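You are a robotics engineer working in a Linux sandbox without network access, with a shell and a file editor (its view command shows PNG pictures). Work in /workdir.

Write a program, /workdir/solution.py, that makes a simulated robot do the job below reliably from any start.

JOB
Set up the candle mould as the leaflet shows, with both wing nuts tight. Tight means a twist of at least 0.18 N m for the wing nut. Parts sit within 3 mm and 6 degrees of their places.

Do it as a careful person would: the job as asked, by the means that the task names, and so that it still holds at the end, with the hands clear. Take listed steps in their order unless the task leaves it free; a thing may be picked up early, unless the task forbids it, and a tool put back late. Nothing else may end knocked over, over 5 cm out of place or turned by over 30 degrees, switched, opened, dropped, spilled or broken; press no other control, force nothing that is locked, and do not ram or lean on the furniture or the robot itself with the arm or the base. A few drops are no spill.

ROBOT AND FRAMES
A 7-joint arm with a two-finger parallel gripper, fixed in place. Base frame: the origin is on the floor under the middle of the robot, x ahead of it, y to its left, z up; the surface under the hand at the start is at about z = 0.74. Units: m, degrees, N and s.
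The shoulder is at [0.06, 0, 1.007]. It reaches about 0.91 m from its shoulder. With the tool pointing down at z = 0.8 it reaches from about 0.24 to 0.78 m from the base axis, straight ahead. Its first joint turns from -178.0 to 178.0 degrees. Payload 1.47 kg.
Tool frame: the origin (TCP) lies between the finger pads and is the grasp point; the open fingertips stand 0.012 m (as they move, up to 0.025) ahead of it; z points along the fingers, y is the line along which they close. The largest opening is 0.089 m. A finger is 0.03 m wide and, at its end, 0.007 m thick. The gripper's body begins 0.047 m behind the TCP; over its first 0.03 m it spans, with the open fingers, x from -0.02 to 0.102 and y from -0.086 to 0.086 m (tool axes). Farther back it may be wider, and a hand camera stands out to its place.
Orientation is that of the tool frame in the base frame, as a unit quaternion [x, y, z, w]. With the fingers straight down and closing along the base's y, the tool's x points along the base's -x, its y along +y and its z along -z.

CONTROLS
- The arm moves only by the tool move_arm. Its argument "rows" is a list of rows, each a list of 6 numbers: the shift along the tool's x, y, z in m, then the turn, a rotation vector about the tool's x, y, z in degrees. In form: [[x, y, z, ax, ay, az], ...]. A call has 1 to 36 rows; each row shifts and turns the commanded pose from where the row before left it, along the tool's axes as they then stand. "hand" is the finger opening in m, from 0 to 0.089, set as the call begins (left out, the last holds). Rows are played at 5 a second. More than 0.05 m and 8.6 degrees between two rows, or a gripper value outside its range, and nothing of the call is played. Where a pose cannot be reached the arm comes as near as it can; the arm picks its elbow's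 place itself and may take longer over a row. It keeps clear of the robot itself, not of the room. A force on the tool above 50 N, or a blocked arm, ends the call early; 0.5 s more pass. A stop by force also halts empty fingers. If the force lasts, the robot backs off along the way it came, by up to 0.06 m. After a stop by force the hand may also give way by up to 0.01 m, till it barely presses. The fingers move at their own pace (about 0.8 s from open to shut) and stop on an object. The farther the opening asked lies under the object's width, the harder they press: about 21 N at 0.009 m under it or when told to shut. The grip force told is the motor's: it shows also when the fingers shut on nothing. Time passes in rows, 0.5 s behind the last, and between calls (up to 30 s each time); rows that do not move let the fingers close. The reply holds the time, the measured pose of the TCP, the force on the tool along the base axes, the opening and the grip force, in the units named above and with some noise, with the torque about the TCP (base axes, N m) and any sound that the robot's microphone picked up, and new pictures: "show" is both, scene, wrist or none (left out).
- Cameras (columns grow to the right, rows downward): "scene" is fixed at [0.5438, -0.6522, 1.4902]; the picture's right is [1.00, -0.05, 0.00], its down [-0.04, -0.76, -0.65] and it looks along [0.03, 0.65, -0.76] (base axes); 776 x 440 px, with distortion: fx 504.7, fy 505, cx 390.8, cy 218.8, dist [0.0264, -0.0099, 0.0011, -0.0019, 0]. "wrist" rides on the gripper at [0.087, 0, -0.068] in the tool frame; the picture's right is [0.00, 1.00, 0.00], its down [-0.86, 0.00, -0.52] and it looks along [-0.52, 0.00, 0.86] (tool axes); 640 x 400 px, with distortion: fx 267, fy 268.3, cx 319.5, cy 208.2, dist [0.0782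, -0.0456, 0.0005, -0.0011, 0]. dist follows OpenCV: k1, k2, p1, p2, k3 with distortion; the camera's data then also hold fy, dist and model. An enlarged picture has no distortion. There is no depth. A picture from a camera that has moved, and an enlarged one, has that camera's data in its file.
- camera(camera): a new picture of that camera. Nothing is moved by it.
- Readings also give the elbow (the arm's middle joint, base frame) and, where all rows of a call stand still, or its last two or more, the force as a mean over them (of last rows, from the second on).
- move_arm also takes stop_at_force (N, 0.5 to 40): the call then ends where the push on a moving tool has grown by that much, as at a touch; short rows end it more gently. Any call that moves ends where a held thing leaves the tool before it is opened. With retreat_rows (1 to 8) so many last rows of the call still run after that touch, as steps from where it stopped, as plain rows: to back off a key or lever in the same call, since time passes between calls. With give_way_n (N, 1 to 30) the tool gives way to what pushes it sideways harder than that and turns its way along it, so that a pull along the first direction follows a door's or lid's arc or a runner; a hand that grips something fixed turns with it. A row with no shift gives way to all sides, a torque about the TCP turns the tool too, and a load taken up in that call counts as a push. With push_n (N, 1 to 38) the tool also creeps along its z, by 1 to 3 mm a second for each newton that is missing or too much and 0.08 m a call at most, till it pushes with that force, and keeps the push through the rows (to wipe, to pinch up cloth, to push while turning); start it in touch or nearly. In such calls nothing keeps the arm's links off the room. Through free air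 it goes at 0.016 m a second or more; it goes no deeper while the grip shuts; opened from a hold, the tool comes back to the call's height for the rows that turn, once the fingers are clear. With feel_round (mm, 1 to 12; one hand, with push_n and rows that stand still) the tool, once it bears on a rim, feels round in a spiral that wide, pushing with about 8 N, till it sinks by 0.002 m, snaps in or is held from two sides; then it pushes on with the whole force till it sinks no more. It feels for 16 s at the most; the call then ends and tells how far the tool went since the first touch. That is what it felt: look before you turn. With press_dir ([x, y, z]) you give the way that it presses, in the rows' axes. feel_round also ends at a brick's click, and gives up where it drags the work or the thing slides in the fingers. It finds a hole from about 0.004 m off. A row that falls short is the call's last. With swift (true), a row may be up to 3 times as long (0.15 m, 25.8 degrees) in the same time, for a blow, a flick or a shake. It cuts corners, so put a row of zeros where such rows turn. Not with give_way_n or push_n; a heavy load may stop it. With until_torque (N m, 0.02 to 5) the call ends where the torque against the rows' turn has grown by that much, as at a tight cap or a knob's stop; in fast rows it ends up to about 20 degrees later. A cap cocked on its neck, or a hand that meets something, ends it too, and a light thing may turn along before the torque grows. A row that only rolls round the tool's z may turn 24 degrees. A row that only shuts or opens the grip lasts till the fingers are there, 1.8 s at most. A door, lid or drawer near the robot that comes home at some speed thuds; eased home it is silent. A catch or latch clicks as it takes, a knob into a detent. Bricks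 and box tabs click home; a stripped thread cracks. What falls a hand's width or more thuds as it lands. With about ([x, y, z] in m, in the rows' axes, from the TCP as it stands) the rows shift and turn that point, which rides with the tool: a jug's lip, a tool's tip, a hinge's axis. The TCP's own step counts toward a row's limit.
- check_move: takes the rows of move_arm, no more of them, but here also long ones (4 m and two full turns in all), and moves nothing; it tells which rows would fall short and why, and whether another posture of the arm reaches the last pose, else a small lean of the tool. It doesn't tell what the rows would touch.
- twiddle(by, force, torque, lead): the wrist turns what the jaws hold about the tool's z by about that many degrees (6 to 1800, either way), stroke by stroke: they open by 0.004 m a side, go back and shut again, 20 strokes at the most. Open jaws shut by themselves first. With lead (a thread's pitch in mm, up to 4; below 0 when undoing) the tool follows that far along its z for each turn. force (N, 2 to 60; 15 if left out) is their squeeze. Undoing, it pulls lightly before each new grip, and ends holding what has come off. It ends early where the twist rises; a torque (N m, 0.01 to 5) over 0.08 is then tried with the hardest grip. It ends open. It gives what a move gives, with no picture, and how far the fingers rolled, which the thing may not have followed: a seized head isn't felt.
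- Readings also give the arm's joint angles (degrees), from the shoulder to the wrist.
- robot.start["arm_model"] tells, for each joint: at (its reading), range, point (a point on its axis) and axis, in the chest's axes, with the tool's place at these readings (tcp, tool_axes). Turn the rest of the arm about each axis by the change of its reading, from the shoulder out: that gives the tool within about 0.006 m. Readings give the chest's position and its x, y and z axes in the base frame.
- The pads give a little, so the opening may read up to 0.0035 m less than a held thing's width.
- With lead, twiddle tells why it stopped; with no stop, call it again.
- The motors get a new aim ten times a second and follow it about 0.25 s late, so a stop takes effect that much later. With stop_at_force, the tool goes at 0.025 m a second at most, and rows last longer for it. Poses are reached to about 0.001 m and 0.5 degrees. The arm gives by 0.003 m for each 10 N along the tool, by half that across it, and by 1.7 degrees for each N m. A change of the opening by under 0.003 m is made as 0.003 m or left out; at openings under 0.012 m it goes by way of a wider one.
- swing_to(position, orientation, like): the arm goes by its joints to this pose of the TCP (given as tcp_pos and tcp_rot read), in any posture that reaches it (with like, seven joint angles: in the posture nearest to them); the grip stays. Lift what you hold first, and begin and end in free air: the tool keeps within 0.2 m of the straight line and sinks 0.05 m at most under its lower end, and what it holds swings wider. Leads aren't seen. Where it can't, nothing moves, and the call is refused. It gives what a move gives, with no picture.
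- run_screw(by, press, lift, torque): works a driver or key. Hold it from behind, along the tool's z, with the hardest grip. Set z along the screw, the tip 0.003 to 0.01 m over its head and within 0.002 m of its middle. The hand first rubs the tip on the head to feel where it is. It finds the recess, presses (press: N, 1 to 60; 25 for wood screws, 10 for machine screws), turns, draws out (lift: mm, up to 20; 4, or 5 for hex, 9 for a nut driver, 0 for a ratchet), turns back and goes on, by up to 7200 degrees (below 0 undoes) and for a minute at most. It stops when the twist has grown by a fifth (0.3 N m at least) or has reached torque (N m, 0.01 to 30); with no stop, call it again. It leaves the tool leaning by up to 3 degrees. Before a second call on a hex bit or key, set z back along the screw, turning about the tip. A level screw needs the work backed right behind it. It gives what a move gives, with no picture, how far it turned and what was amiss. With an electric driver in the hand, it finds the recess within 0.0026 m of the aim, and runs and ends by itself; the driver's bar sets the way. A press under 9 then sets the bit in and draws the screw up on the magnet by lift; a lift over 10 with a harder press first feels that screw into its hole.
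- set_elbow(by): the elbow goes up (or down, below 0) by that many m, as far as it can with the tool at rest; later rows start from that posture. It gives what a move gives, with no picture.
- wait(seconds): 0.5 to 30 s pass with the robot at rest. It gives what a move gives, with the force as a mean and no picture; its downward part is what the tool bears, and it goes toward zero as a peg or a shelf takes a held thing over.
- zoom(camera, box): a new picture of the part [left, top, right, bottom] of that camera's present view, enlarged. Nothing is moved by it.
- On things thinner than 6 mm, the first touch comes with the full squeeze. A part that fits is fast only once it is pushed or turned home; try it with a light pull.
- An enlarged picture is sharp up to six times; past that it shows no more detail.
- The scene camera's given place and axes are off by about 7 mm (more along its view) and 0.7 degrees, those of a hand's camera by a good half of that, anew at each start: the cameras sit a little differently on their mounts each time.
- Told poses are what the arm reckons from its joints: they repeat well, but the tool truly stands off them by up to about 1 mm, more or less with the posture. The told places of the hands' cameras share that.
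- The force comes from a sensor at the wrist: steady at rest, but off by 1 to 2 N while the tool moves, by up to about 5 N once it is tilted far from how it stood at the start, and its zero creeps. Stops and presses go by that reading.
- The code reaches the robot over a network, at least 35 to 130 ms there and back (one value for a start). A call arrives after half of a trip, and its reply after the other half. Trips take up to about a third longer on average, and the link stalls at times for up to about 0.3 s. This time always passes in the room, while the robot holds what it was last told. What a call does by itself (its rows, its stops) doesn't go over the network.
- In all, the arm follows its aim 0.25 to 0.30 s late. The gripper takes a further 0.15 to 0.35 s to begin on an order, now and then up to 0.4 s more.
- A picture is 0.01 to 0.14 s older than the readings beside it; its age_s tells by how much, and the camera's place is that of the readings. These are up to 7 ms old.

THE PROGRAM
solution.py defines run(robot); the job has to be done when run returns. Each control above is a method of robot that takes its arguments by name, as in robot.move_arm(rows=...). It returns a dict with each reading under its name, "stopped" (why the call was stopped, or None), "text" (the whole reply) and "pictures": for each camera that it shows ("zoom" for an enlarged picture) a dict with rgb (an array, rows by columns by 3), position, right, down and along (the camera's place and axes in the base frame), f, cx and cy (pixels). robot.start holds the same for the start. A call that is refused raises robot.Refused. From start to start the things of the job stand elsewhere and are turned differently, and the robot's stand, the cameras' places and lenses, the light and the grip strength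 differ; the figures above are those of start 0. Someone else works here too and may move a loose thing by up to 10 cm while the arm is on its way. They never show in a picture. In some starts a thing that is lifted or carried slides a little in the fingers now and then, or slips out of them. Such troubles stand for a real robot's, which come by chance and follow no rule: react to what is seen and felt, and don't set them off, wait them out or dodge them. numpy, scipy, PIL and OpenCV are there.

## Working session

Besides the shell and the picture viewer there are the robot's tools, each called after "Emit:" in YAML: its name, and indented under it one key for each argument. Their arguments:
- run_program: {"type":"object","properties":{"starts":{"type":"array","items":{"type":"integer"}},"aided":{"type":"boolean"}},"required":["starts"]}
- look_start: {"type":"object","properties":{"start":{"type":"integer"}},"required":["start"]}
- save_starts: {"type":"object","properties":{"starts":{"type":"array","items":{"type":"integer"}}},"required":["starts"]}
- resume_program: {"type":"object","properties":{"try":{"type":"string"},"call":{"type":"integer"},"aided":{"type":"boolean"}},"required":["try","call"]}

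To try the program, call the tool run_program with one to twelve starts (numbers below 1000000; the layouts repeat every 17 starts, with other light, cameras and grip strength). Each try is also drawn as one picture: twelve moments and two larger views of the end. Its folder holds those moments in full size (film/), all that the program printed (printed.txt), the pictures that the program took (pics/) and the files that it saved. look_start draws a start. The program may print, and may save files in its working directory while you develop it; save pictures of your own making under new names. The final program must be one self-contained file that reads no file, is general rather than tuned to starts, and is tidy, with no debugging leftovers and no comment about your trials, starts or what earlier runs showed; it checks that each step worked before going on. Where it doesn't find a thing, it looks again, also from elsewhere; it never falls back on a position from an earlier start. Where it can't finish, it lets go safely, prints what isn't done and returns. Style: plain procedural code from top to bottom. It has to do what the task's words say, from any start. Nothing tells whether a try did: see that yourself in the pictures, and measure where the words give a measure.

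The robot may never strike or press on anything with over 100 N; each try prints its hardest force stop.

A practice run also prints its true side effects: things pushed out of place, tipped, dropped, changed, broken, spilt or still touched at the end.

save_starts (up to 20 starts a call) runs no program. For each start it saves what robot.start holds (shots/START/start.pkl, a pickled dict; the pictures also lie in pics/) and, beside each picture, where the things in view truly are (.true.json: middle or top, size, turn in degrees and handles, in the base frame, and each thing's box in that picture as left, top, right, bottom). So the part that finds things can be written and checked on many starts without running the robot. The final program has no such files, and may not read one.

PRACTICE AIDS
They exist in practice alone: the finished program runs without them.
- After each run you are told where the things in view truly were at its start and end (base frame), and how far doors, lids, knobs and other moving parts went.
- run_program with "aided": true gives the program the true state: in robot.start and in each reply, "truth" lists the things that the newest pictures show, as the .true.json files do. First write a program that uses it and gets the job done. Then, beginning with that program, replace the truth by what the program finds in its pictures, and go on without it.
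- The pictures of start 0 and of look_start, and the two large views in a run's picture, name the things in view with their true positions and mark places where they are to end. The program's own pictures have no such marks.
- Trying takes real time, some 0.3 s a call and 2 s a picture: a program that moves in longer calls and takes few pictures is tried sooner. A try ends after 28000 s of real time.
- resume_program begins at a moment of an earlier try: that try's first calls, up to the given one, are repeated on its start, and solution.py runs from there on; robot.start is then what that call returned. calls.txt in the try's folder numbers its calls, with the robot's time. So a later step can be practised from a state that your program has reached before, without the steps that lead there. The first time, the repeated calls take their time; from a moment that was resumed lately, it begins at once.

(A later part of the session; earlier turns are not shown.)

```bash
cd /workdir && cat src/f_task.py
```

```text
# ---------------------------------------------------------------- picking up and setting down

def sight(name):
    """Checks from the hand's present place that the thing is still there; if it is not, finds it again."""
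    thing = THINGS[name]
    play, span = (10, 10, 0.2, 4, 4, 20) if thing['kind'] == 'nut' else ON_TABLE, 0.005
    if thing['on'] == 'block':
        play, span = (0.7, 0.7, 0.5, 1.5, 1.5, 0.1), 0.002
        if not refresh('block', [snap(corners_of('block'))], ON_TABLE, 0.005):
            seek('block')
            return False
    pics = [snap(corners_of(name), 0.015)]
    if out_of_view(name, pics) or refresh(name, pics, play, span) and refresh(name, pics, play, 0.0015):
        return True
    seek(name)
    return False


def back_out(name, out):
    """Leaves a thing that the fingers missed; if it is not the first miss, it has to be found anew."""
    rise(0.05, out=out)
    if THINGS[name]['misses'] > 1:
        THINGS[name]['pose'] = None
    return False


def pick(name, plan):
    """Takes the thing with the planned grip; tells whether it is in the hand."""
    thing = THINGS[name]
    planned = thing['pose']
    thing['misses'] += 1
    out = way_out(planned @ plan['pose'], plan)
    travel(shift(*0.05 * out) @ planned @ plan['pose'], hand=plan['open'])
    if not sight(name):
        return False
    if 'round' in thing['kind'] or thing['kind'] == 'pin':
        thing['pose'] = thing['pose'] @ turn(z=rotvec(inv(thing['pose']) @ planned)[2])
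    was, now = (apply(pose, MODELS[thing['kind']]['middle']) for pose in (planned, thing['pose']))
    spin = rotvec(thing['pose'] @ inv(planned))
    if norm(now - was) > 0.008 or norm(spin * [2, 2, 1]) > 8:
        return False
    tool = shift(*now) @ turn(z=spin[2]) @ shift(*-was) @ planned @ plan['pose']
    low = thing['kind'] in ('nut', 'pin') and lowest(tool, plan) < floor_of(name) + 0.003
    glide(line(S['aim'], shift(*0.03 * out) @ tool))
    if sink(0.026 if low else 0.03, 6, 0.005, out) and S['tool'][2, 3] > tool[2, 3] + 0.005:
        return back_out(name, out)
    if low:
        sink(0.01, 2.5, 0.001, out)
    set_hand(plan['shut'])
    if not plan['shut'] + 0.0025 < S['width'] < plan['width'] + 0.004:
        set_hand(plan['open'])
        return back_out(name, out)
    pose = inv(S['tool']) @ thing['pose']
    pose[1, 3] -= apply(pose, apply(plan['pose'], reach_of_tips(plan['width']) * UP))[1]
    S['held'] = dict(name=name, pose=pose, grip=plan, tries=0)
    thing.update(pose=None, on=None, strayed=False)
    rise(0.05 if plan['use'] == 'spare' else 0.03, 0.006, out)
    return True


def load_corners():
    return apply(S['tool'] @ S['held']['pose'], MODELS[THINGS[S['held']['name']]['kind']]['V'])


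def measure_load(pic):
    """Finds anew how the thing lies in the hand. It may have slid downward between the pads or, less likely,
    have swung there; the grip squashes a seal."""
    held = S['held']
    kind, tool, width = THINGS[held['name']]['kind'], pic['tool'], held['grip']['width']
    squash = np.diag([1, min(1, S['width'] / width) if 'seal' in kind else 1, 1, 1])
    bare, covers = [dict(pic, riders=[(hand_model(min(S['width'], width - 0.001)), tool)])], covering()
    pads = tool @ shift(z=reach_of_tips(S['width']) - 0.008) @ turn(y=np.degrees(np.arctan2(-tool[2, 0], -tool[2, 2])))
    play, fits = (0.7, 0.5, 4, 8 if held['grip']['skew'] else 1, 1.5, 2), []
    for drop, (aside, swing) in product(range(0, 30 if MODELS[kind]['radius'] > 0.045 else 9, 4),
                                        ((0, 0), (4, 0), (-4, 0), (0, 6), (0, -6), (0, 12), (0, -12))):
        start = twist(np.array([aside, 0, drop, 0, swing, 0]), pads) @ tool @ squash @ held['pose']
        pose, share = fit(bare, kind, start, play, 0.003, covers, pads)
        moved = inv(pads) @ pose @ inv(tool @ squash @ held['pose']) @ pads
        fits.append((share - min(0.2, (drop / 10 + abs(aside) + norm(rotvec(moved))) * 0.015), pose))
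    pose, share = fit(bare, kind, max(fits, key=lambda f: f[0])[1], play, 0.001, covers, pads)
    if share > SEEN:
        pose = inv(tool) @ pose
        held['pose'] = placed(turn(*rotvec(inv(squash) @ pose)), pose[:3, 3])
        pic['riders'][1] = MODELS[kind], tool @ held['pose']
    return share > SEEN


def let_go():
    held, S['held'] = S['held'], None
    put(held['name'], S['tool'] @ held['pose'])
    THINGS[held['name']]['misses'] = 0
    set_hand(held['grip']['open'])


def set_down(spot):
    """Sets the held thing on the table at that pose.
    A nut rolls or rights itself, and from a spare grip anything may topple: these have to be found anew."""
    name, grip = S['held']['name'], S['held']['grip']
    travel(shift(z=0.025) @ spot @ inv(S['held']['pose']))
    if grip['use'] != 'spare':
        measure_load(snap(load_corners()))
    tool = spot @ inv(S['held']['pose'])
    if strain(tool) < 100 and lowest(tool, grip) > S['table'] - 0.002 and grip['use'] != 'spare':
        glide(line(S['aim'], shift(z=0.008) @ tool))
    sink(0.028 if grip['use'] == 'spare' else 0.04, 3)
    check_grip()
    let_go()
    put(name, placed(spot, [*THINGS[name]['pose'][:2, 3], spot[2, 3]]))
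    THINGS[name]['moved'] = True
    if grip['use'] == 'spare' or name in NUTS:
        THINGS[name]['pose'] = None
    rise(0.05, out=way_out(S['aim'], grip))


def grip_as_it_is():
    return dict(S['held']['grip'], pose=inv(S['held']['pose']), cost=0)


def put_aside():
    """Empties the hand: the thing goes to a free spot, as gently as its grip allows."""
    held = S['held']
    plan = plan_move(held['name'], [grip_as_it_is()], room())
    pose = S['tool'] @ held['pose']
    foot = pose[2, 3] - load_corners()[:, 2].min()
    set_down(plan['spot'] if plan else placed(pose, free_spots(held['name'])[0] + foot * UP))


# ---------------------------------------------------------------- putting things into their places

def seat_error(name):
    """How far a thing is from its place: sideways and upward in metres, and its tilt."""
    thing = THINGS[name]
    off = inv(THINGS[thing['onto']]['pose'] @ thing['at']) @ thing['pose']
    return norm(off[:2, 3]), off[2, 3], tilt(off)


def centre_on_stud(name, pics):
    """Trims the base's noted pose so that it is exact at the top of this nut's stud."""
    stud = THINGS['base']['pose'] @ shift(x=THINGS[name]['at'][0, 3])
    pose, share = fit(pics, 'stud', stud, (1, 1, 0.01, 0.01, 0.01, 0.01), 0.001, covering('base'))
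    if share > SEEN:
        put('base', pose @ inv(stud) @ THINGS['base']['pose'])


def line_up(name, seat, gap, pics):
    """Holds the thing gap above its way in, and measures both it and what it goes onto."""
    thing = THINGS[name]
    for _ in range(3):
        goal = THINGS[thing['onto']]['pose'] @ seat
        tool = shift(z=thing['entry'] + gap) @ goal @ inv(S['held']['pose'])
        final = np.array([shift(z=thing['slack']) @ goal @ inv(S['held']['pose'])])
        if strain(tool) + crowding(body_points(final, S['width']), [height_map(0)])[0] >= 100:
            break
        if norm(tool[:2, 3] - S['aim'][:2, 3]) > 0.015:
            travel(tool)
        else:
            glide(line(S['aim'], tool))
        way_in = apply(goal, np.array([0 * UP, thing['entry'] * UP]))
        pics.append(snap(np.vstack([load_corners(), way_in]), min(gap, 0.02)))
        if not measure_load(pics[-1]):
            pics.pop()
        elif any(refresh(below, pics, (1, 1, 0.4, 0.05, 0.05, 0.3), 0.002) or out_of_view(below, pics)
                 for below in (thing['onto'], 'base')):
            if name in NUTS:
                centre_on_stud(name, pics)
            return
        else:
            pics.clear()
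            seek('base')
    raise RuntimeError(f'the {name} could not be lined up')


def insert(name, seat):
    """Lowers the held thing into its place, and lets go of it once it is both felt and seen to be in.
    If it stops short it is tried a little to the sides, and with a little more slack each time."""
    thing, pics = THINGS[name], []
    if 'tube' in name:
        line_up(name, seat, ABOVE_PIN, [])
    line_up(name, seat, 0.032, pics)
    for attempt, nudge in enumerate(((0, 0), (0, 0), (1, 0), (-1, 0), (0, 1), (0, -1), (2, 0), (-2, 0))):
        line_up(name, seat, 0.02 if name in NUTS else 0.012, pics)
        goal = THINGS[thing['onto']]['pose'] @ seat
        tool = goal @ inv(S['held']['pose'])
        tool = shift(*0.0007 * np.array(nudge) @ [unit(tool[:2, 0]), unit(tool[:2, 1])]) @ tool
        glide(line(S['aim'], shift(z=thing['entry'] + 0.002) @ tool, 0.005))
        sink(thing['entry'] + 0.005, 4, 0.0015)
        check_grip()
        if 0.001 < S['tool'][2, 3] - tool[2, 3] < thing['entry'] - 0.0015 and thing['push']:
            sink(S['tool'][2, 3] - tool[2, 3] + thing['push'] / 1500, thing['push'], 0.002)
            check_grip()
        left = S['tool'][2, 3] - tool[2, 3]
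        if left < thing['slack'] + 0.0002 * attempt:
            measure_load(snap(load_corners()))
            if norm((S['tool'] @ S['held']['pose'] - goal)[:3, 3]) < thing['slack'] + 0.004:
                let_go()
                thing['on'] = thing['onto']
                put(name, shift(z=max(0, left)) @ goal)
                rise(0.04)
                return
        rise(max(0.002, thing['entry'] + 0.006 - left), 0.005)
    raise RuntimeError(f'the {name} did not go in')


def press(name, force):
    """Presses a seal or a tube home with the fingertips; the aim draws inward as the loaded arm gives outward."""
    width, roll = 0.0 if 'seal' in name else 0.036, angle(np.array([1, 0, 0]), S['aim'][:3, 0], UP)
    top = [*THINGS[name]['pose'][:2, 3], corners_of(name)[:, 2].max() + reach_of_tips(width)]
    turns = np.arange(-180, 180, 10)
    tools = np.array([placed(turn(z=roll + more) @ turn(x=180), top) for more in turns])
    tool = tools[np.argmin(strain(tools) + abs(turns) / 60
                           + crowding(body_points(shift(z=-0.004) @ tools, width), room(name)))]
    if norm(rotvec(inv(S['aim']) @ tool)) > 12 or norm(S['aim'][:2, 3] - top[:2]) > 0.02:
        travel(shift(z=0.04) @ tool, hand=width)
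    glide(line(S['aim'], shift(z=0.015) @ tool), hand=width)
    sink(0.02, 4, 0.003)
    way = force / 1200 * np.array([*-0.25 * unit(tool[:2, 3] - SHOULDER[:2]), -1])
    follow(line(S['aim'], shift(*way) @ S['aim'], 0.0025), stop_at_force=force)
    glide(line(S['aim'], shift(z=0.01) @ tool, 0.01))
    rise(0.03, hand=0.036)


def look_over(name):
    """Looks at a thing on the mould and notes where it truly is; tells whether it was seen."""
    thing = THINGS[name]
    pics = [snap(corners_of(name), 0.02)]
    refresh(thing['onto'], pics, (0.5, 0.5, 0.3, 0.05, 0.05, 0.2), 0.0015)
    play = (0.7, 0.7, 3, 2, 2, 10 if name in NUTS else 2)
    return refresh(name, pics, play, 0.005) and refresh(name, pics, play, 0.0015)


def settle(name):
    """Checks a thing in its place, and presses it home if it stands high."""
    thing = THINGS[name]
    for force in (22, 36, 36, None):
        if not look_over(name):
            go_and_see(middle_of(name), name=name)
            if not look_over(name):
                thing.update(pose=None, on=None)
                raise RuntimeError(f'the {name} is not where it was put')
        aside, above, lean = seat_error(name)
        home = aside < 0.0025 and above < thing['tolerance'] and lean < (8 if name in NUTS else 3)
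        if home or riding_on(name) and on_its_way_in(name):
            thing['done'] = True
            return
        if not (force and on_its_way_in(name) and ('seal' in name or 'tube' in name)):
            break
        press(name, force)
    thing['on'] = None
    raise RuntimeError(f'the {name} does not sit right')


def on_its_way_in(name):
    aside, above, lean = seat_error(name)
    return aside < 0.003 and above < THINGS[name]['entry'] + ('round' in name) * 0.001 - 0.0005 and lean < 12


def deliver():
    """Takes the held thing to where its plan says. After a failure it is planned anew from how the thing lies
    in the hand; after two it is put aside, to be taken anew."""
    held = S['held']
    name, plan = held['name'], held['grip']
    held['tries'] += 1
    if held['tries'] == 2 and 'seat' in plan:
        plan = plan_insertion(name, [grip_as_it_is()], room())
    if held['tries'] > 2 or not plan:
        put_aside()
    elif 'seat' in plan:
        insert(name, plan['seat'])
        settle(name)
    else:
        set_down(plan['spot'])


def recover(name):
    """Finds a thing that is lost. It may have fallen into its place."""
    thing = THINGS[name]
    seek(name)
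    if thing['onto'] and THINGS[thing['onto']]['pose'] is not None and on_its_way_in(name):
        thing['on'] = thing['onto']


def check_mould():
    """Looks whether a mishap has shifted the base or a part that stands open on it; such a part is no longer done."""
    pics = []
    for view in VIEWS[1:3]:
        go_and_see(middle_of('base'), 0.3, *view, name='base')
        pics.append(snap(corners_of('base')))
    if not refresh('base', pics, ON_TABLE, 0.005):
        seek('base')
    for name in riding_on('base'):
        kind, pose = THINGS[name]['kind'], THINGS[name]['pose']
        share, count = support(pics, kind, pose, covering(name))
        if share < FOUND and count > support(pics, kind, pose, [])[1] / 2:
            THINGS[name]['done'] = False
    S['mishap'] = False


def work_on(names):
    """Takes one of these things and puts it into its place, or where it is easier to take.
    A thing that has strayed comes first, as it may lie in the others' way; else the easiest does."""
    for name in names:
        if THINGS[name]['on'] == THINGS[name]['onto']:
            go_and_see(middle_of(name), name=name)
            return settle(name)
    plans = {name: plan for name in names if (plan := plan_for(name))}
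    if not plans:
        raise LookupError(f'the {names[0]} lies where the hand cannot take it')
    name = min(plans, key=lambda name: (not THINGS[name]['strayed'], plans[name]['cost']))
    if pick(name, plans[name]):
        deliver()


# ---------------------------------------------------------------- the wing nuts

def over_nut(name, height, roll):
    """The upright tool over a nut's stud, with its TCP height above the bridge's top."""
    p = apply(THINGS['base']['pose'] @ THINGS[name]['at'], (height - 0.006) * UP)
    return placed(turn(z=azimuth(p)) @ turn(x=180) @ turn(z=roll), p)


def see_nut(name):
    """Looks at a nut on its stud: the tool's roll that closes along its wings, and how far it has yet to go down."""
    thing = THINGS[name]
    travel(over_nut(name, 0.065, 0), hand=0.054)
    pics = [snap(corners_of(name), 0.012)]
    refresh('base', pics, (0.7, 0.7, 0.3, 0.05, 0.05, 0.2), 0.002)
    seat, play = THINGS['base']['pose'] @ thing['at'], (0.2, 0.2, 3, 0.2, 0.2, 15)
    pose = max((fit(pics, 'nut', seat @ shift(z=z) @ turn(z=yaw), play, 0.003, covering(name))
                for z in (0, -0.003, -0.006) for yaw in range(0, 180, 20)), key=lambda f: f[1])[0]
    put(name, pose)
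    centre_on_stud(name, pics)
    pose, share = fit(pics, 'nut', pose, play, 0.0015, covering(name))
    put(name, pose)
    if share < SEEN:
        thing.update(pose=None, on=None, done=False)
        raise RuntimeError(f'the {name} is not on its stud')
    return angle(over_nut(name, 0, 0)[:3, 1], pose[:3, 0], -UP), seat_error(name)[1] + 0.006


def rolls(degrees, step, lead=0.0):
    """Poses that roll the tool about its z, following a thread of this lead."""
    angles = np.linspace(0, degrees, int(abs(degrees) / step) + 2)[1:]
    return [S['aim'] @ shift(z=lead * a / 360) @ turn(z=a) for a in angles]


def reach_nut(name, height, roll, opening):
    """Lowers the open fingers round a nut; tells whether they got there."""
    follow(rolls(roll - polar(S['aim'])[5], 23), hand=opening)
    tool = over_nut(name, height, roll)
    glide(line(S['aim'], shift(z=0.02) @ tool))
    return not sink(0.02, 5, 0.004) or S['tool'][2, 3] < tool[2, 3] + 0.002


def run_down(name, roll, strokes):
    """Spins the free nut down by its wing tips, half a turn a stroke."""
    roll = (roll + 150) % 180 - 150
    if reach_nut(name, 0.0315, roll, 0.054):
        for stroke in range(strokes):
            if stroke:
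                follow([S['aim']] * 3 + rolls(-180, 23, PITCH), hand=0.054)
            set_hand(0.028)
            if S['width'] < 0.036 or follow(rolls(180 if stroke else 90 - roll, 23, PITCH), until_torque=0.15):
                break
    set_hand(0.054)
    rise(0.025)


def tighten(name, roll):
    """Takes the nut by the flats of its wings and turns it on; returns the twist that it then withstands."""
    held = 0.0
    if reach_nut(name, 0.0122 + reach_of_tips(0.0045), (roll + 90 + 150) % 180 - 150, 0.018):
        rest = S['reply']['torque'][2]
        set_hand(0.0)
        if S['width'] > 0.003 and follow(rolls(125, 3.5, PITCH), until_torque=TWIST):
            follow([S['aim'] @ turn(z=2)] * 3)
            held = S['reply']['torque'][2] - rest
    set_hand(0.02)
    rise(0.025)
    return held


def fasten(names):
    """Turns the higher of the loose nuts further down, so that the bridge stays level."""
    name = max(names, key=lambda name: seat_error(name)[1] - THINGS[name]['tight'])
    roll, height = see_nut(name)
    strokes = int((height - 0.0005) / (PITCH / 2))
    if strokes > 0:
        run_down(name, roll, strokes)
    else:
        THINGS[name]['tight'] += tighten(name, roll) > 0.22
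    put(name, shift(z=-max(strokes, 0.7) * PITCH / 2) @ THINGS[name]['pose'])


# ---------------------------------------------------------------- the job

def list_things():
    """Every part with what it goes onto and where. Heights above that place: entry, where its way in begins;
    short, where the fingers can take it no further; slack, where they may let go; tolerance, where it may end.
    push is the force that it may take."""
    def add(name, kind, onto=None, x=0, z=0, entry=0, short=0, slack=0, tolerance=0, push=0):
        THINGS[name] = dict(kind=kind, onto=onto, at=shift(x / 1000, 0, z / 1000), entry=entry / 1000,
                            short=shift(z=short / 1000), slack=slack / 1000, tolerance=tolerance / 1000, push=push,
                            pose=None, last=None, on=None, done=False, moved=False, strayed=False, misses=0, tight=0)

    THINGS.clear()
    for name in ('base', 'leaflet', 'block'):
        add(name, name)
    for shape in SIDES:
        seal = f'{shape} seal'
        add(seal, seal, 'base', SEAT_X[shape], 15, entry=6.2, short=4, slack=5.1, tolerance=1.3)
        add(f'{shape} pin', 'pin', seal, 0, 13, entry=12, slack=2, tolerance=2.5, push=20)
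        add(f'{shape} tube', f'{shape} tube', seal, 0, 16, entry=9, slack=6, tolerance=1.3, push=16)
    add('bridge', 'bridge', 'base', 0, 111, entry=28, slack=2, tolerance=1.5, push=8)
    for name, x in zip(NUTS, STUD_X):
        add(name, 'nut', 'base', x, 131, entry=8, slack=3.5, tolerance=3)


def what_is_left():
    """The parts that are not yet in their places, and the nuts that have not yet twice withstood the twist."""
    return ([name for step in STEPS for name in THINGS if step in name and not THINGS[name]['done']],
            [name for name in NUTS if THINGS[name]['tight'] < 2])


def next_move():
    """Does the next piece of the job, in the leaflet's order."""
    unplaced, loose = what_is_left()
    lost = [name for name, thing in THINGS.items() if thing['pose'] is None]
    if S['held'] and 'base' not in lost:
        deliver()
    elif max(abs(S['reply']['joint angles'][i]) for i in (0, 2)) > 115:
        unwind()
    elif any(THINGS[name]['last'] is None for name in lost):
        find_things()
    elif lost:
        recover(lost[0])
    elif S['mishap']:
        check_mould()
    elif unplaced:
        work_on([name for name in unplaced if name.split()[-1] == unplaced[0].split()[-1]])
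    else:
        fasten(loose)


def withdraw():
    """Leaves the hand empty, open and high above the table."""
    for _ in range(3):
        try:
            if S['held']:
                put_aside()
            travel(HOME, hand=0.06)
            return
        except (RuntimeError, ValueError, S['robot'].Refused) as trouble:
            print('while withdrawing:', trouble)


def run(robot):
    list_things()
    S.update(robot=robot, held=None, mishap=False, surveys=0, table=TABLE, mount_error=np.eye(4))
    keep(robot.start)
    S['lens'] = picture_record(robot.start['pictures']['wrist'], S['tool'], [])
    swing_home()
    for _ in range(120):
        if not any(what_is_left()):
            break
        try:
            next_move()
        except (RuntimeError, ValueError, robot.Refused) as trouble:
            print('trying again:', trouble)
            S['mishap'] = True
        except LookupError as trouble:
            print('giving up:', trouble)
            break
    withdraw()
    unplaced, loose = what_is_left()
    if unplaced or loose:
        print('not in place:', ', '.join(unplaced) or 'nothing', '- not tight:', ', '.join(loose) or 'nothing')
    else:
        print('the mould is set up and both nuts are tight')
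```

```bash
cd /workdir && cat src/a_models.py src/b_vision.py
```

```text
"""Sets up the candle mould: seals, wick pins, tubes, bridge, wing nuts.

Poses are 4x4 matrices in the base frame, in metres; model sizes are in millimetres.
Every thing is found by fitting its model's edges to pictures of the wrist camera.
"""
from itertools import product

import cv2
import numpy as np
from scipy.ndimage import maximum_filter1d
from scipy.spatial.transform import Rotation

inv = np.linalg.inv
norm = np.linalg.norm

TABLE = 0.74
PLATE = 0.015                            # the top of the mould's plate above the table
SHOULDER = np.array([0.06, 0.0, 1.007])
SIDES = {'round': 32, 'square': 4, 'six-sided': 6}
SEAT_X = {'round': -68, 'square': 0, 'six-sided': 68}
STUD_X = (-119, 119)
STEPS = ('seal', 'pin', 'tube', 'bridge', 'nut')
NUTS = ('first nut', 'second nut')
LEAN = 60                                # the leaflet's slope
LENS = np.array([0.087, 0.0, -0.068])    # the wrist camera in the tool frame
UP = np.array([0.0, 0.0, 1.0])
HOME = np.array([[1, 0, 0, 0.5], [0, -1, 0, 0], [0, 0, -1, 1.05], [0, 0, 0, 1.0]])
TABLE_TOP = np.array([[0.31, -0.68, TABLE], [0.97, 0.70, TABLE]])
MAP_CELL = 0.004
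ON_TABLE = (10, 10, 0.1, 0.1, 0.1, 20)   # a fit's play in mm and degrees
ANYHOW = (10, 10, 10, 10, 10, 20)
VIEWS = ((0, 10), (80, 45), (-80, 45), (0, 50))   # headings and leans from which a lost thing is looked for
SEEN, FOUND, SURE = 0.4, 0.5, 0.65       # a picture's support that confirms a thing, finds it anew, ends all doubt
ABOVE_PIN = 0.12                         # a tube this far above its seal is clear of the pin
PITCH = 0.001                            # the studs' thread
TWIST = 0.48                             # N m to which the nuts are turned

S = {}       # the robot, its last reading, the commanded pose, the camera's correction
THINGS = {}  # name: kind, pose, and whether it is seated on the mould


# ---------------------------------------------------------------- geometry

def shift(x=0.0, y=0.0, z=0.0):
    T = np.eye(4)
    T[:3, 3] = x, y, z
    return T


def turn(x=0.0, y=0.0, z=0.0):
    T = np.eye(4)
    T[:3, :3] = Rotation.from_rotvec([x, y, z], degrees=True).as_matrix()
    return T


def apply(T, P):
    return P @ np.swapaxes(T[..., :3, :3], -1, -2) + (T[:3, 3] if T.ndim == 2 else T[..., None, :3, 3])


def placed(T, p):
    T = T.copy()
    T[:3, 3] = p
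    return T


def unit(v):
    return v / np.maximum(norm(v, axis=-1, keepdims=True), 1e-12)


def rotvec(T):
    return Rotation.from_matrix(T[:3, :3]).as_rotvec(degrees=True)


def angle(a, b, axis):
    return np.degrees(np.arctan2((np.cross(a, b) * axis).sum(-1), (a * b).sum(-1)))


def tilt(T):
    return np.degrees(np.arccos(np.clip(T[..., 2, 2], -1, 1)))


def azimuth(p):
    return np.degrees(np.arctan2(p[1] - SHOULDER[1], p[0] - SHOULDER[0]))


# ---------------------------------------------------------------- models

def lathe(profile, n, x=0):
    """A closed (apothem, height) profile swept round an n-gon: vertices and quads."""
    k = 1 / np.cos(np.pi / n) if n <= 6 else 1.0
    angles = (np.arange(n) + 0.5 * (n == 4)) * 2 * np.pi / n
    V = [[x + k * r * np.cos(a), k * r * np.sin(a), z] for r, z in profile for a in angles]
    m = len(profile)
    F = [[i * n + j, i * n + (j + 1) % n, (i + 1) % m * n + (j + 1) % n, (i + 1) % m * n + j]
         for i in range(m) for j in range(n)]
    return np.array(V), np.array(F)


def ring(inner, outer, low, high, n, x=0):
    return lathe([(inner, low), (outer, low), (outer, high), (inner, high)], n, x)


def box(xs, ys, zs):
    (x0, x1), (y0, y1) = sorted(xs), sorted(ys)
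    V = [[x, y, z] for z in sorted(zs) for x, y in ((x0, y0), (x1, y0), (x1, y1), (x0, y1))]
    return np.array(V, float), np.array([[3, 2, 1, 0], [4, 5, 6, 7], [0, 1, 5, 4],
                                         [1, 2, 6, 5], [2, 3, 7, 6], [3, 0, 4, 7]])


def wing(side):
    outline = [(6.3, 2.5), (15.8, 5.4), (19.6, 12), (18.7, 18.7), (13.2, 19.6), (6.1, 8.7)]
    V = [[side * x, side * y, z] for y in (-2.25, 2.25) for x, z in outline]
    F = [[j, j + 6, (j + 1) % 6 + 6, (j + 1) % 6] for j in range(6)]
    return np.array(V), np.array(F + [[0, 1, 2, 3], [0, 3, 4, 5], [9, 8, 7, 6], [11, 10, 9, 6]])


def hole_mark(radius, z, x):
    return ring(radius, radius + 0.01, z - 0.01, z + 0.01, 16, x)


def mesh(pieces):
    starts = np.cumsum([0] + [len(V) for V, _ in pieces])
    V = np.vstack([V for V, _ in pieces]) / 1000
    F = np.vstack([F + s for (_, F), s in zip(pieces, starts)])
    N = np.cross(V[F[:, 2]] - V[F[:, 0]], V[F[:, 3]] - V[F[:, 1]])
    F, N = F[norm(N, axis=1) > 1e-12], unit(N[norm(N, axis=1) > 1e-12])
    faces_at = {}
    for i, face in enumerate(F.tolist()):
        for a, b in zip(face, face[1:] + face[:1]):
            faces_at.setdefault((min(a, b), max(a, b)), []).append(i)
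    E = np.array([[*ends, faces[0], faces[-1]] for ends, faces in faces_at.items()])
    E = E[norm(V[E[:, 0]] - V[E[:, 1]], axis=1) > 1e-4]
    sharp = (N[E[:, 2]] * N[E[:, 3]]).sum(1) < np.cos(np.radians(25))
    return dict(V=V, F=F, N=N, E=E, sharp=sharp, pieces=np.split(V, starts[1:-1]),
                middle=(V.min(0) + V.max(0)) / 2, radius=norm(np.ptp(V, axis=0)) / 2)


def surface(m, gap):
    """Points over a mesh's faces, at most gap apart."""
    points = []
    for a, b, c, d in m['V'][m['F']]:
        u = np.linspace(0, 1, 2 + int(max(norm(b - a), norm(c - d)) / gap))[:, None, None]
        v = np.linspace(0, 1, 2 + int(max(norm(d - a), norm(c - b)) / gap))[:, None]
        points.append(((a + u * (b - a)) * (1 - v) + (d + u * (c - d)) * v).reshape(-1, 3))
    points = np.vstack(points)
    return points[np.unique(np.round(points * 2 / gap), axis=0, return_index=True)[1]]


def spread(tilts, spins):
    return [turn(x=a) @ turn(z=b) for a in tilts for b in spins]


def model(pieces, rests, period, leans=()):
    """rests: the ways it lies on the table, the usual one first; period: its symmetry in yaw;
    leans: samples of the ways it may lie on other things."""
    m = mesh(pieces)
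    m['rests'] = [shift(z=-apply(T, m['V'])[:, 2].min()) @ placed(T, -apply(T, m['middle']) * [1, 1, 0])
                  if i or period == 0 else T for i, T in enumerate(rests)]
    m['leans'] = [placed(T, -apply(T, m['middle'])) for T in leans]
    return dict(m, period=period or 360, fine=surface(m, 0.002), coarse=surface(m, 0.008))


def build_models():
    upright = np.eye(4)
    stud = [(0, 15), (3, 15), (3, 138), (2.4, 139), (0, 139)]
    shaft = [(0, 15), (2.4, 15), (2.4, 100), (0.75, 106), (0, 106)]
    V, F = box((0, 297), (-210, 210), (-1, 0))
    models = {
        'base': model([box((-134.5, 134.5), (-42, 42), (3, 15))]
                      + [ring(24.4, 27.1, 15, 21.2, SIDES[s], SEAT_X[s]) for s in SIDES]
                      + [lathe(stud, 16, x) for x in STUD_X], [upright], 360),
        'stud': model([lathe([(0, 125), (3, 125), *stud[2:]], 24)], [upright], 10),
        'leaflet': model([(apply(turn(y=-LEAN), V) + [0, 0, 4], F)], [upright], 360),
        'block': model([box((-75, 75), (-22, 22), (0, 16))], [upright], 180),
        'bridge': model([box((-132.8, 132.8), (-10, 10), (0, 14))]
                        + [hole_mark(3.4, z, x) for x in (*STUD_X, *SEAT_X.values()) for z in (0, 14)],
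                        [upright, turn(x=90)], 180,
                        [turn(y=a) @ turn(x=b) for a in range(0, 33, 4) for b in range(0, 180, 30)]),
        'pin': model([lathe(shaft, 16), ring(0, 9, 12, 15, 24), ring(0, 2.4, 0, 12, 16)],
                     [turn(y=95.2)], 0, spread(range(0, 121, 8), [0])),
        'nut': model([ring(3.3, 8, 0, 9, 24), wing(1), wing(-1)],
                     [turn(x=90), turn(x=118.5), turn(x=90) @ turn(z=17), turn(x=90) @ turn(z=-17),
                      upright, turn(x=180)], 0, spread(range(0, 181, 18), range(0, 180, 18)))}
    seal = [(2.75, 0), (23, 0), (23, 16), (19.6, 16), (19.6, 21), (17.6, 25), (4.15, 25), (2.75, 23)]
    for shape, n in SIDES.items():
        period = 360 // n if n <= 6 else 10
        models[shape + ' seal'] = model([lathe(seal, n)], [upright, turn(x=180), turn(x=90)], period,
                                        spread(range(0, 181, 15), range(0, period, 15)))
        models[shape + ' tube'] = model([ring(20.05, 22.95, 0, 80, n)], [upright, turn(x=90)], period,
                                        spread(range(0, 91, 10), range(0, period, 15)))
    return models


MODELS = build_models()


def reach_of_tips(width):
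    """How far the fingertips stand ahead of the TCP at this opening."""
    return np.sqrt(0.055 ** 2 - (width / 2 - 0.009) ** 2) - 0.030


def hand_model(width):
    key = 'hand', round(width * 1000)
    if key not in MODELS:
        y, tip = key[1] / 2, 1000 * reach_of_tips(width)
        pieces = [box((-33, 33), (-52, 52), (-150, -60)), box((-26, 26), (-40, 40), (-60, -47)),
                  box((-53, -28), (-17, 17), (-125, -83))]
        for s in (-1, 1):
            pieces += [box((-15, 15), (s * y, s * (y + 7.5)), (tip - 18, tip)),
                       box((-16, 16), (s * y, s * (y + 14)), (tip - 42, tip - 18)),
                       box((-17, 17), (s * y, s * (y + 23)), (tip - 54, tip - 42)),
                       box((-17, 17), (s * y, s * (y + 34)), (tip - 70, tip - 54)),
                       box((-13, 13), (s * 20, s * (56 + 0.68 * y)), (-100, tip - 61))]
        camera = [box((68, 106), (-19, 19), (-90, -50)), box((30, 80), (-8, 8), (-125, -82)),
                  ring(0, 46, -270, -140, 12)]
        whole = mesh(pieces + camera)
        MODELS[key] = dict(mesh(pieces), corners=whole['V'], coarse=surface(whole, 0.008))
    return MODELS[key]


# ---------------------------------------------------------------- fitting models to pictures

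def picture_record(view, tool, riders):
    """A picture made ready for edge work; riders are the meshes and poses of the hand and its load."""
    told = np.eye(4)
    told[:3] = np.array([view['right'], view['down'], view['along'], view['position']]).T
    image = cv2.GaussianBlur(np.log(view['rgb'].astype(np.float32) + 25), (0, 0), 0.9)
    grain = np.median(norm(image[:, 2:] - image[:, :-2], axis=2)) / 2
    return dict(image=image, floor=max(0.005, 2 * grain), tool=tool, mount=inv(tool) @ told,
                riders=riders, f=view['f'], centre=np.array([view['cx'], view['cy']]))


def camera_pose(pic):
    return pic['tool'] @ S['mount_error'] @ pic['mount']


def project(pic, P):
    Q = apply(inv(camera_pose(pic)), P)
    return Q[..., :2] / np.maximum(Q[..., 2:], 0.01) * pic['f'] + pic['centre']


def hidden(m, eye, P):
    """Which of the points P the mesh hides from the eye, all in the mesh's frame."""
    height = ((eye - m['V'][m['F'][:, 0]]) * m['N']).sum(1)
    corners, rays = m['V'][m['F'][height > 0]] - eye, P - eye
    behind = rays @ m['N'][height > 0].T + height[height > 0] < -1.5e-4
    for i in range(4):
        behind &= rays @ np.cross(corners[:, i], corners[:, (i + 1) % 4]).T <= 1e-14
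    return behind.any(1)


def outline(m, eye, gap):
    """Points on the edges of a mesh that the eye sees, gap radians apart, and the edges' directions."""
    V, E = m['V'], m['E']
    front = ((eye - V[m['F'][:, 0]]) * m['N']).sum(1) > 0
    a, b = front[E[:, 2]], front[E[:, 3]]
    E = E[(a != b) | (a & b & m['sharp'])]
    start, step = V[E[:, 0]], V[E[:, 1]] - V[E[:, 0]]
    ends = np.cumsum(norm(unit(start - eye) - unit(start + step - eye), axis=1))
    at = np.arange(gap / 2, ends[-1], gap)
    i = np.searchsorted(ends, at)
    P = start[i] + step[i] * (1 - (ends[i] - at) / np.diff(ends, prepend=0)[i])[:, None]
    seen = ~hidden(m, eye, P)
    return P[seen], unit(step[i][seen])


def visible_edges(pic, model, pose, covers):
    """The thing's edge points that the picture shows: places, pixels and normals in the picture."""
    eye = camera_pose(pic)[:3, 3]
    P, D = outline(model, apply(inv(pose), eye), 4 / pic['f'])
    P, D = apply(pose, P), D @ pose[:3, :3].T
    u = project(pic, P)
    seen = ((u > 5) & (u < np.array(pic['image'].shape[1::-1]) - 6)).all(1)
    for m, T in pic['riders'] + covers:
        to_middle, rays = apply(T, m['middle']) - eye, unit(P - eye)
        near = seen & (norm(np.cross(rays, to_middle), axis=1) < m['radius'])
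        if near.any():
            seen[near] = ~hidden(m, apply(inv(T), eye), apply(inv(T), P[near]))
    return P[seen], u[seen], unit(project(pic, P + 1e-4 * D) - u)[seen, ::-1] * [1, -1]


def nearest_edges(pic, u, normals, reach):
    """Looks along each normal for the picture's edge: its offset in pixels and a weight."""
    k = np.arange(-reach - 2, reach + 3)
    profile = 0
    for aside in (-2, 0, 2):
        xy = (u + aside * normals[:, ::-1] * [1, -1])[:, None] + k[:, None] * normals[:, None]
        profile = profile + cv2.remap(pic['image'], xy.astype(np.float32), None, cv2.INTER_LINEAR,
                                      borderMode=cv2.BORDER_REPLICATE) / 3
    slope = norm(profile[:, 2:] - profile[:, :-2], axis=2) / 2
    mid, k = slope[:, 1:-1], k[2:-2]
    weight = (mid >= slope[:, :-2]) * (mid > slope[:, 2:]) * mid ** 2 / (mid ** 2 + (2 * pic['floor']) ** 2)
    i, j = np.arange(len(u)), np.argmax(weight * mid ** 0.25 * np.exp(-1.4 * (k / reach) ** 2), axis=1)
    left, top, right = slope[i, j], slope[i, j + 1], slope[i, j + 2]
    between = np.clip(0.5 * (left - right) / np.minimum(left - 2 * top + right, -1e-9), -0.5, 0.5)
    return k[j] + between, weight[i, j]


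def twist(step, frame):
    """The motion that shifts by step[:3] mm and turns by step[3:] degrees in the frame."""
    return frame @ shift(*step[:3] / 1000) @ turn(*step[3:]) @ inv(frame)


def covering(*but):
    return [(MODELS[t['kind']], t['pose']) for name, t in THINGS.items()
            if name not in but and t['pose'] is not None]


def fit(pics, kind, pose, play, span, covers, frame=None, mount_play=None):
    """Moves the pose, by about play (mm and degrees, in the frame or about the thing's middle), till the model's
    edges lie on the pictures' edges, which may be span metres away. With mount_play the camera's mount is fitted too.
    Returns the pose and the share of its visible edges that the pictures bear out."""
    sigma, moved = np.array([*play, *(mount_play or [1e-4] * 6)], float), np.zeros(12)
    for part in (1, 1, 0.6, 0.4, 0.25, 0.15, 0.1, 0.05):
        J, offsets, weights, scales = [], [], [], []
        axes = shift(*apply(pose, MODELS[kind]['middle'])) if frame is None else frame
        for pic in pics:
            P, u, normals = visible_edges(pic, MODELS[kind], pose, covers)
            if len(P) < 5:
                continue
            camera = camera_pose(pic)
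            Q = apply(inv(camera), P)
            reach = int(np.clip(span * part * pic['f'] / np.median(Q[:, 2]), 2, 40))
            offset, weight = nearest_edges(pic, u, normals, reach)
            g = np.column_stack([normals, -(normals * Q[:, :2]).sum(1) / Q[:, 2]]) * pic['f'] / Q[:, 2:]
            g = g @ camera[:3, :3].T
            A, B = axes[:3, :3], pic['tool'][:3, :3]
            J.append(np.hstack([g @ A / 1000, np.radians(np.cross(P - axes[:3, 3], g) @ A),
                                -g @ B / 1000, -np.radians(np.cross(P - camera[:3, 3], g) @ B)]))
            offsets.append(offset)
            weights.append(weight)
            scales.append(np.full(len(P), max(0.7, reach / 4)))
        if not J:
            return pose, 0.0
        J, offsets, weights, scales = map(np.concatenate, (J, offsets, weights, scales))
        step = np.zeros(12)
        for width in (3, 2, 1.5, 1, 1):
            w = 0.1 * weights / scales ** 2 / (1 + ((offsets - J @ step) / scales / width) ** 2)
            step = np.linalg.solve(J.T @ (J * w[:, None]) + np.diag(sigma ** -2),
                                   J.T @ (w * offsets) - moved / sigma ** 2)
        moved += step
        pose = twist(step[:6], axes) @ pose
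        if mount_play:
            S['mount_error'] = twist(step[6:], shift(*LENS)) @ S['mount_error']
    return pose, support(pics, kind, pose, covers)[0]


def support(pics, kind, pose, covers):
    """The share of the thing's visible edge points at which the pictures have a like edge, and their number."""
    agree = []
    for pic in pics:
        P, u, normals = visible_edges(pic, MODELS[kind], pose, covers)
        if len(P) >= 5:
            slack = max(1.0, 0.0005 * pic['f'] / norm(P.mean(0) - camera_pose(pic)[:3, 3]))
            offset, weight = nearest_edges(pic, u, normals, int(slack) + 1)
            at = (u + offset[:, None] * normals)[None].astype(np.float32)
            c, s = cv2.remap(edge_field(pic), at, None, cv2.INTER_LINEAR)[0].T
            along = (c * (normals[:, 0] ** 2 - normals[:, 1] ** 2) + s * 2 * normals.prod(1)) / (np.hypot(c, s) + 1e-9)
            agree.append(weight * (abs(offset) < slack + 0.3) * np.clip(2 * along - 0.7, 0, 1))
    agree = np.concatenate(agree or [[]])
    return agree.sum() / (len(agree) + 10), len(agree)


# ---------------------------------------------------------------- searching for things

def edge_field(pic):
    """The picture's colour gradient with its angle doubled, so that opposite gradients agree."""
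    if 'field' not in pic:
        gx, gy = (cv2.Sobel(pic['image'], cv2.CV_32F, *d) / 8 for d in ((1, 0), (0, 1)))
        pic['field'] = np.dstack([(gx * gx - gy * gy).sum(2), 2 * (gx * gy).sum(2)])
    return pic['field']


def unexplained(pic, covers):
    """The picture without the edges of the known things."""
    known = np.zeros(pic['image'].shape[:2], np.uint8)
    for m, T in covers:
        P, u, _ = visible_edges(pic, m, T, covers)
        for distance, pixel in zip(norm(P - camera_pose(pic)[:3, 3], axis=1), u.round().astype(int).tolist()):
            cv2.circle(known, pixel, int(2.8 + 0.0007 * pic['f'] / distance), 1, -1)
    return dict(pic, field=edge_field(pic) * (1 - known[..., None]))


def edge_rays(pic, covers, level):
    """The mask of what the known things leave to be seen of a level, and the rays to the edges in it."""
    field = edge_field(pic)
    size = np.sqrt(norm(field, axis=2))
    free = np.zeros(size.shape, np.uint8)
    free[3:-3, 3:-3] = 1
    for m, T in pic['riders'] + covers:
        for P in (apply(T, piece) for piece in m['pieces']):
            if P[:, 2].max() > level + 0.003:
                hull = cv2.convexHull(np.clip(project(pic, P), -1e4, 1e4).astype(np.int32))
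                cv2.fillConvexPoly(free, hull, 0)
                cv2.polylines(free, [hull], True, 0, 4)
    y, x = np.nonzero(free * (size > pic['floor']))
    angle = np.arctan2(field[y, x, 1], field[y, x, 0]) / 2
    dx, dy = np.round(np.cos(angle)).astype(int), np.round(np.sin(angle)).astype(int)
    ridge = (size[y, x] >= size[y + dy, x + dx]) & (size[y, x] > size[y - dy, x - dx])
    x, y, angle = x[ridge], y[ridge], angle[ridge]
    camera = camera_pose(pic)
    rays = [np.column_stack([(np.column_stack(u) - pic['centre']) / pic['f'], np.ones(len(x))]) @ camera[:3, :3].T
            for u in ((x, y), (x - np.sin(angle), y + np.cos(angle)))]
    weight = size[y, x] ** 2 / (size[y, x] ** 2 + (2.5 * pic['floor']) ** 2)
    ok = rays[0][:, 2] < -0.3
    return dict(pic=pic, free=free, eye=camera[:3, 3], weight=weight[ok], rays=[r[ok] / r[ok, 2:] for r in rays])


def from_above(pic, image, corner, shape, cell, z):
    """An image of the picture's size, laid onto a grid at the level z."""
    lens = np.array([[pic['f'], 0, pic['centre'][0]], [0, pic['f'], pic['centre'][1]], [0, 0, 1]])
    grid = np.array([[0, cell, corner[0]], [cell, 0, corner[1]], [0, 0, z], [0, 0, 1]])
    return cv2.warpPerspective(image, lens @ inv(camera_pose(pic))[:3] @ grid, shape[::-1],
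                               flags=cv2.WARP_INVERSE_MAP | cv2.INTER_LINEAR)


def edge_layer(views, corner, shape, cell, z):
    """The views' edges laid onto the level z: per cell, the mean of their doubled directions."""
    total, seen = np.zeros((*shape, 2), np.float32), np.zeros(shape, np.float32)
    for view in views:
        a, b = (view['eye'][:2] + r[:, :2] * (z - view['eye'][2]) for r in view['rays'])
        i, d = np.round((a - corner) / cell).astype(int), (b - a) @ [1, 1j]
        ok = ((i >= 0) & (i < shape)).all(1)
        vote = (view['weight'] * d * d / abs(d) / cell)[ok]
        layer = np.dstack([np.bincount(i[ok] @ [shape[1], 1], v, shape[0] * shape[1]).reshape(shape)
                           for v in (vote.real, vote.imag)]).astype(np.float32)
        layer = cv2.GaussianBlur(layer, (0, 0), 1.0) * 3.5
        free = from_above(view['pic'], view['free'], corner, shape, cell, z)
        total += layer * (free / np.maximum(1, norm(layer, axis=2)))[..., None]
        seen += free
    return np.moveaxis(total / (seen + 0.7)[..., None], 2, 0).copy()


def top_views(m, rests, cell):
    """The model's edges as seen from above, for each rest and yaw: the pose, edge points and directions in twelfths."""
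    for rest in rests:
        P, D = outline(m, apply(inv(rest), np.array([0.0007, 0.0011, 10])), max(0.002, m['radius'] / 14) / 10)
        P, D = apply(rest, P), D @ rest[:3, :3].T
        P, heading = P[P[:, 2] < 0.1], np.degrees(np.arctan2(D[:, 1], D[:, 0]))[P[:, 2] < 0.1]
        period = m['period'] if abs(rest[2, 2]) > 0.999 else 360
        step = min(15, np.degrees(2 * cell / norm(P[:, :2], axis=1).max()))
        for yaw in np.linspace(0, period, int(np.ceil(period / step)), endpoint=False):
            yield turn(z=yaw) @ rest, apply(turn(z=yaw), P), np.round((heading + yaw) / 15).astype(int) % 12


def likely_poses(pics, kind, rests, low, high, cell, covers, count):
    """Slides the model's top views through the box from low to high; returns a spread of the best poses."""
    m, step = MODELS[kind], np.array([cell, cell, 2 * cell])
    templates = [(pose, np.round(P / step).astype(int), D) for pose, P, D in top_views(m, rests, cell)]
    cells = np.vstack([t[1] for t in templates])
    first, size = cells.min(0), np.maximum(1, np.ceil((np.array(high) - low) / step)).astype(int)
    corner, shape = low + first * step, tuple(int(n) for n in size + np.ptp(cells, axis=0))
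    views, doubled = [edge_rays(pic, covers, low[2]) for pic in pics], np.radians(30 * np.arange(12))
    match = np.zeros((12, shape[2], *shape[:2]), np.int16)
    for k in np.unique(np.unique(cells[:, 2] - first[2])[:, None] + np.arange(size[2])):
        layer = edge_layer(views, corner[:2], shape[:2], cell, corner[2] + k * step[2])
        match[:, k] = 64 * np.tensordot(np.float32([np.cos(doubled), np.sin(doubled)]).T, layer, 1)
    poses, scores, apart = [], [], max(2, int(0.01 / cell))
    for pose, cells, directions in templates:
        score = np.zeros(size[[2, 0, 1]], np.int16)
        for (i, j, k), d in zip((cells - first).tolist(), directions.tolist()):
            score += match[d, k:k + size[2], i:i + size[0], j:j + size[1]]
        for _ in range(3):
            k, i, j = np.unravel_index(np.argmax(score), score.shape)
            poses.append(placed(pose, pose[:3, 3] + low + step * (i, j, k)))
            scores.append(max(1, score[k, i, j]) / len(cells))
            score[:, max(0, i - apart):i + apart + 1, max(0, j - apart):j + apart + 1] = 0
    marks = apply(np.array(poses), np.vstack([m['middle'], m['V'].min(0), m['V'].max(0)]))
    found, scores = [], np.array(scores)
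    for _ in range(count):
        best = np.argmax(scores)
        found.append(poses[best])
        distance = norm(marks - marks[best], axis=2)
        scores *= np.where(distance[:, 0] < 0.012, 0.8, 1) * (distance.max(1) > 3 * cell)
    return found


def blobs(pics, low, high, covers, count):
    """Places on the table where edges of all directions crowd together, as on a small unknown thing."""
    cell = 0.002
    shape = tuple(int(n) for n in (np.array(high) - low)[:2] / cell)
    total, seen = np.zeros(shape, np.float32), np.zeros(shape, np.float32)
    for pic in pics:
        free, image = (from_above(pic, a, low, shape, cell, S['table'] + 0.008)
                       for a in (edge_rays(pic, covers, S['table'])['free'], pic['image']))
        gx, gy = (cv2.Sobel(image, cv2.CV_32F, *d) / 8 for d in ((1, 0), (0, 1)))
        z = ((gx + 1j * gy) ** 2).sum(2)
        z *= cv2.erode(free, np.ones((3, 3))) / (abs(z) + 0.03 ** 2)
        size, c, s, share = (cv2.GaussianBlur(a.astype(np.float32), (0, 0), 4) for a in (abs(z), z.real, z.imag, free))
        total += size - np.hypot(c, s)
        seen += share
    score = total / (seen + 0.7)
    score -= 1.5 * cv2.GaussianBlur(score, (0, 0), 20)
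    places = []
    for _ in range(count):
        i, j = np.unravel_index(np.argmax(score), shape)
        places.append(np.array([low[0] + i * cell, low[1] + j * cell, S['table']]))
        score[max(0, i - 14):i + 15, max(0, j - 14):j + 15] = -1
    return places
```

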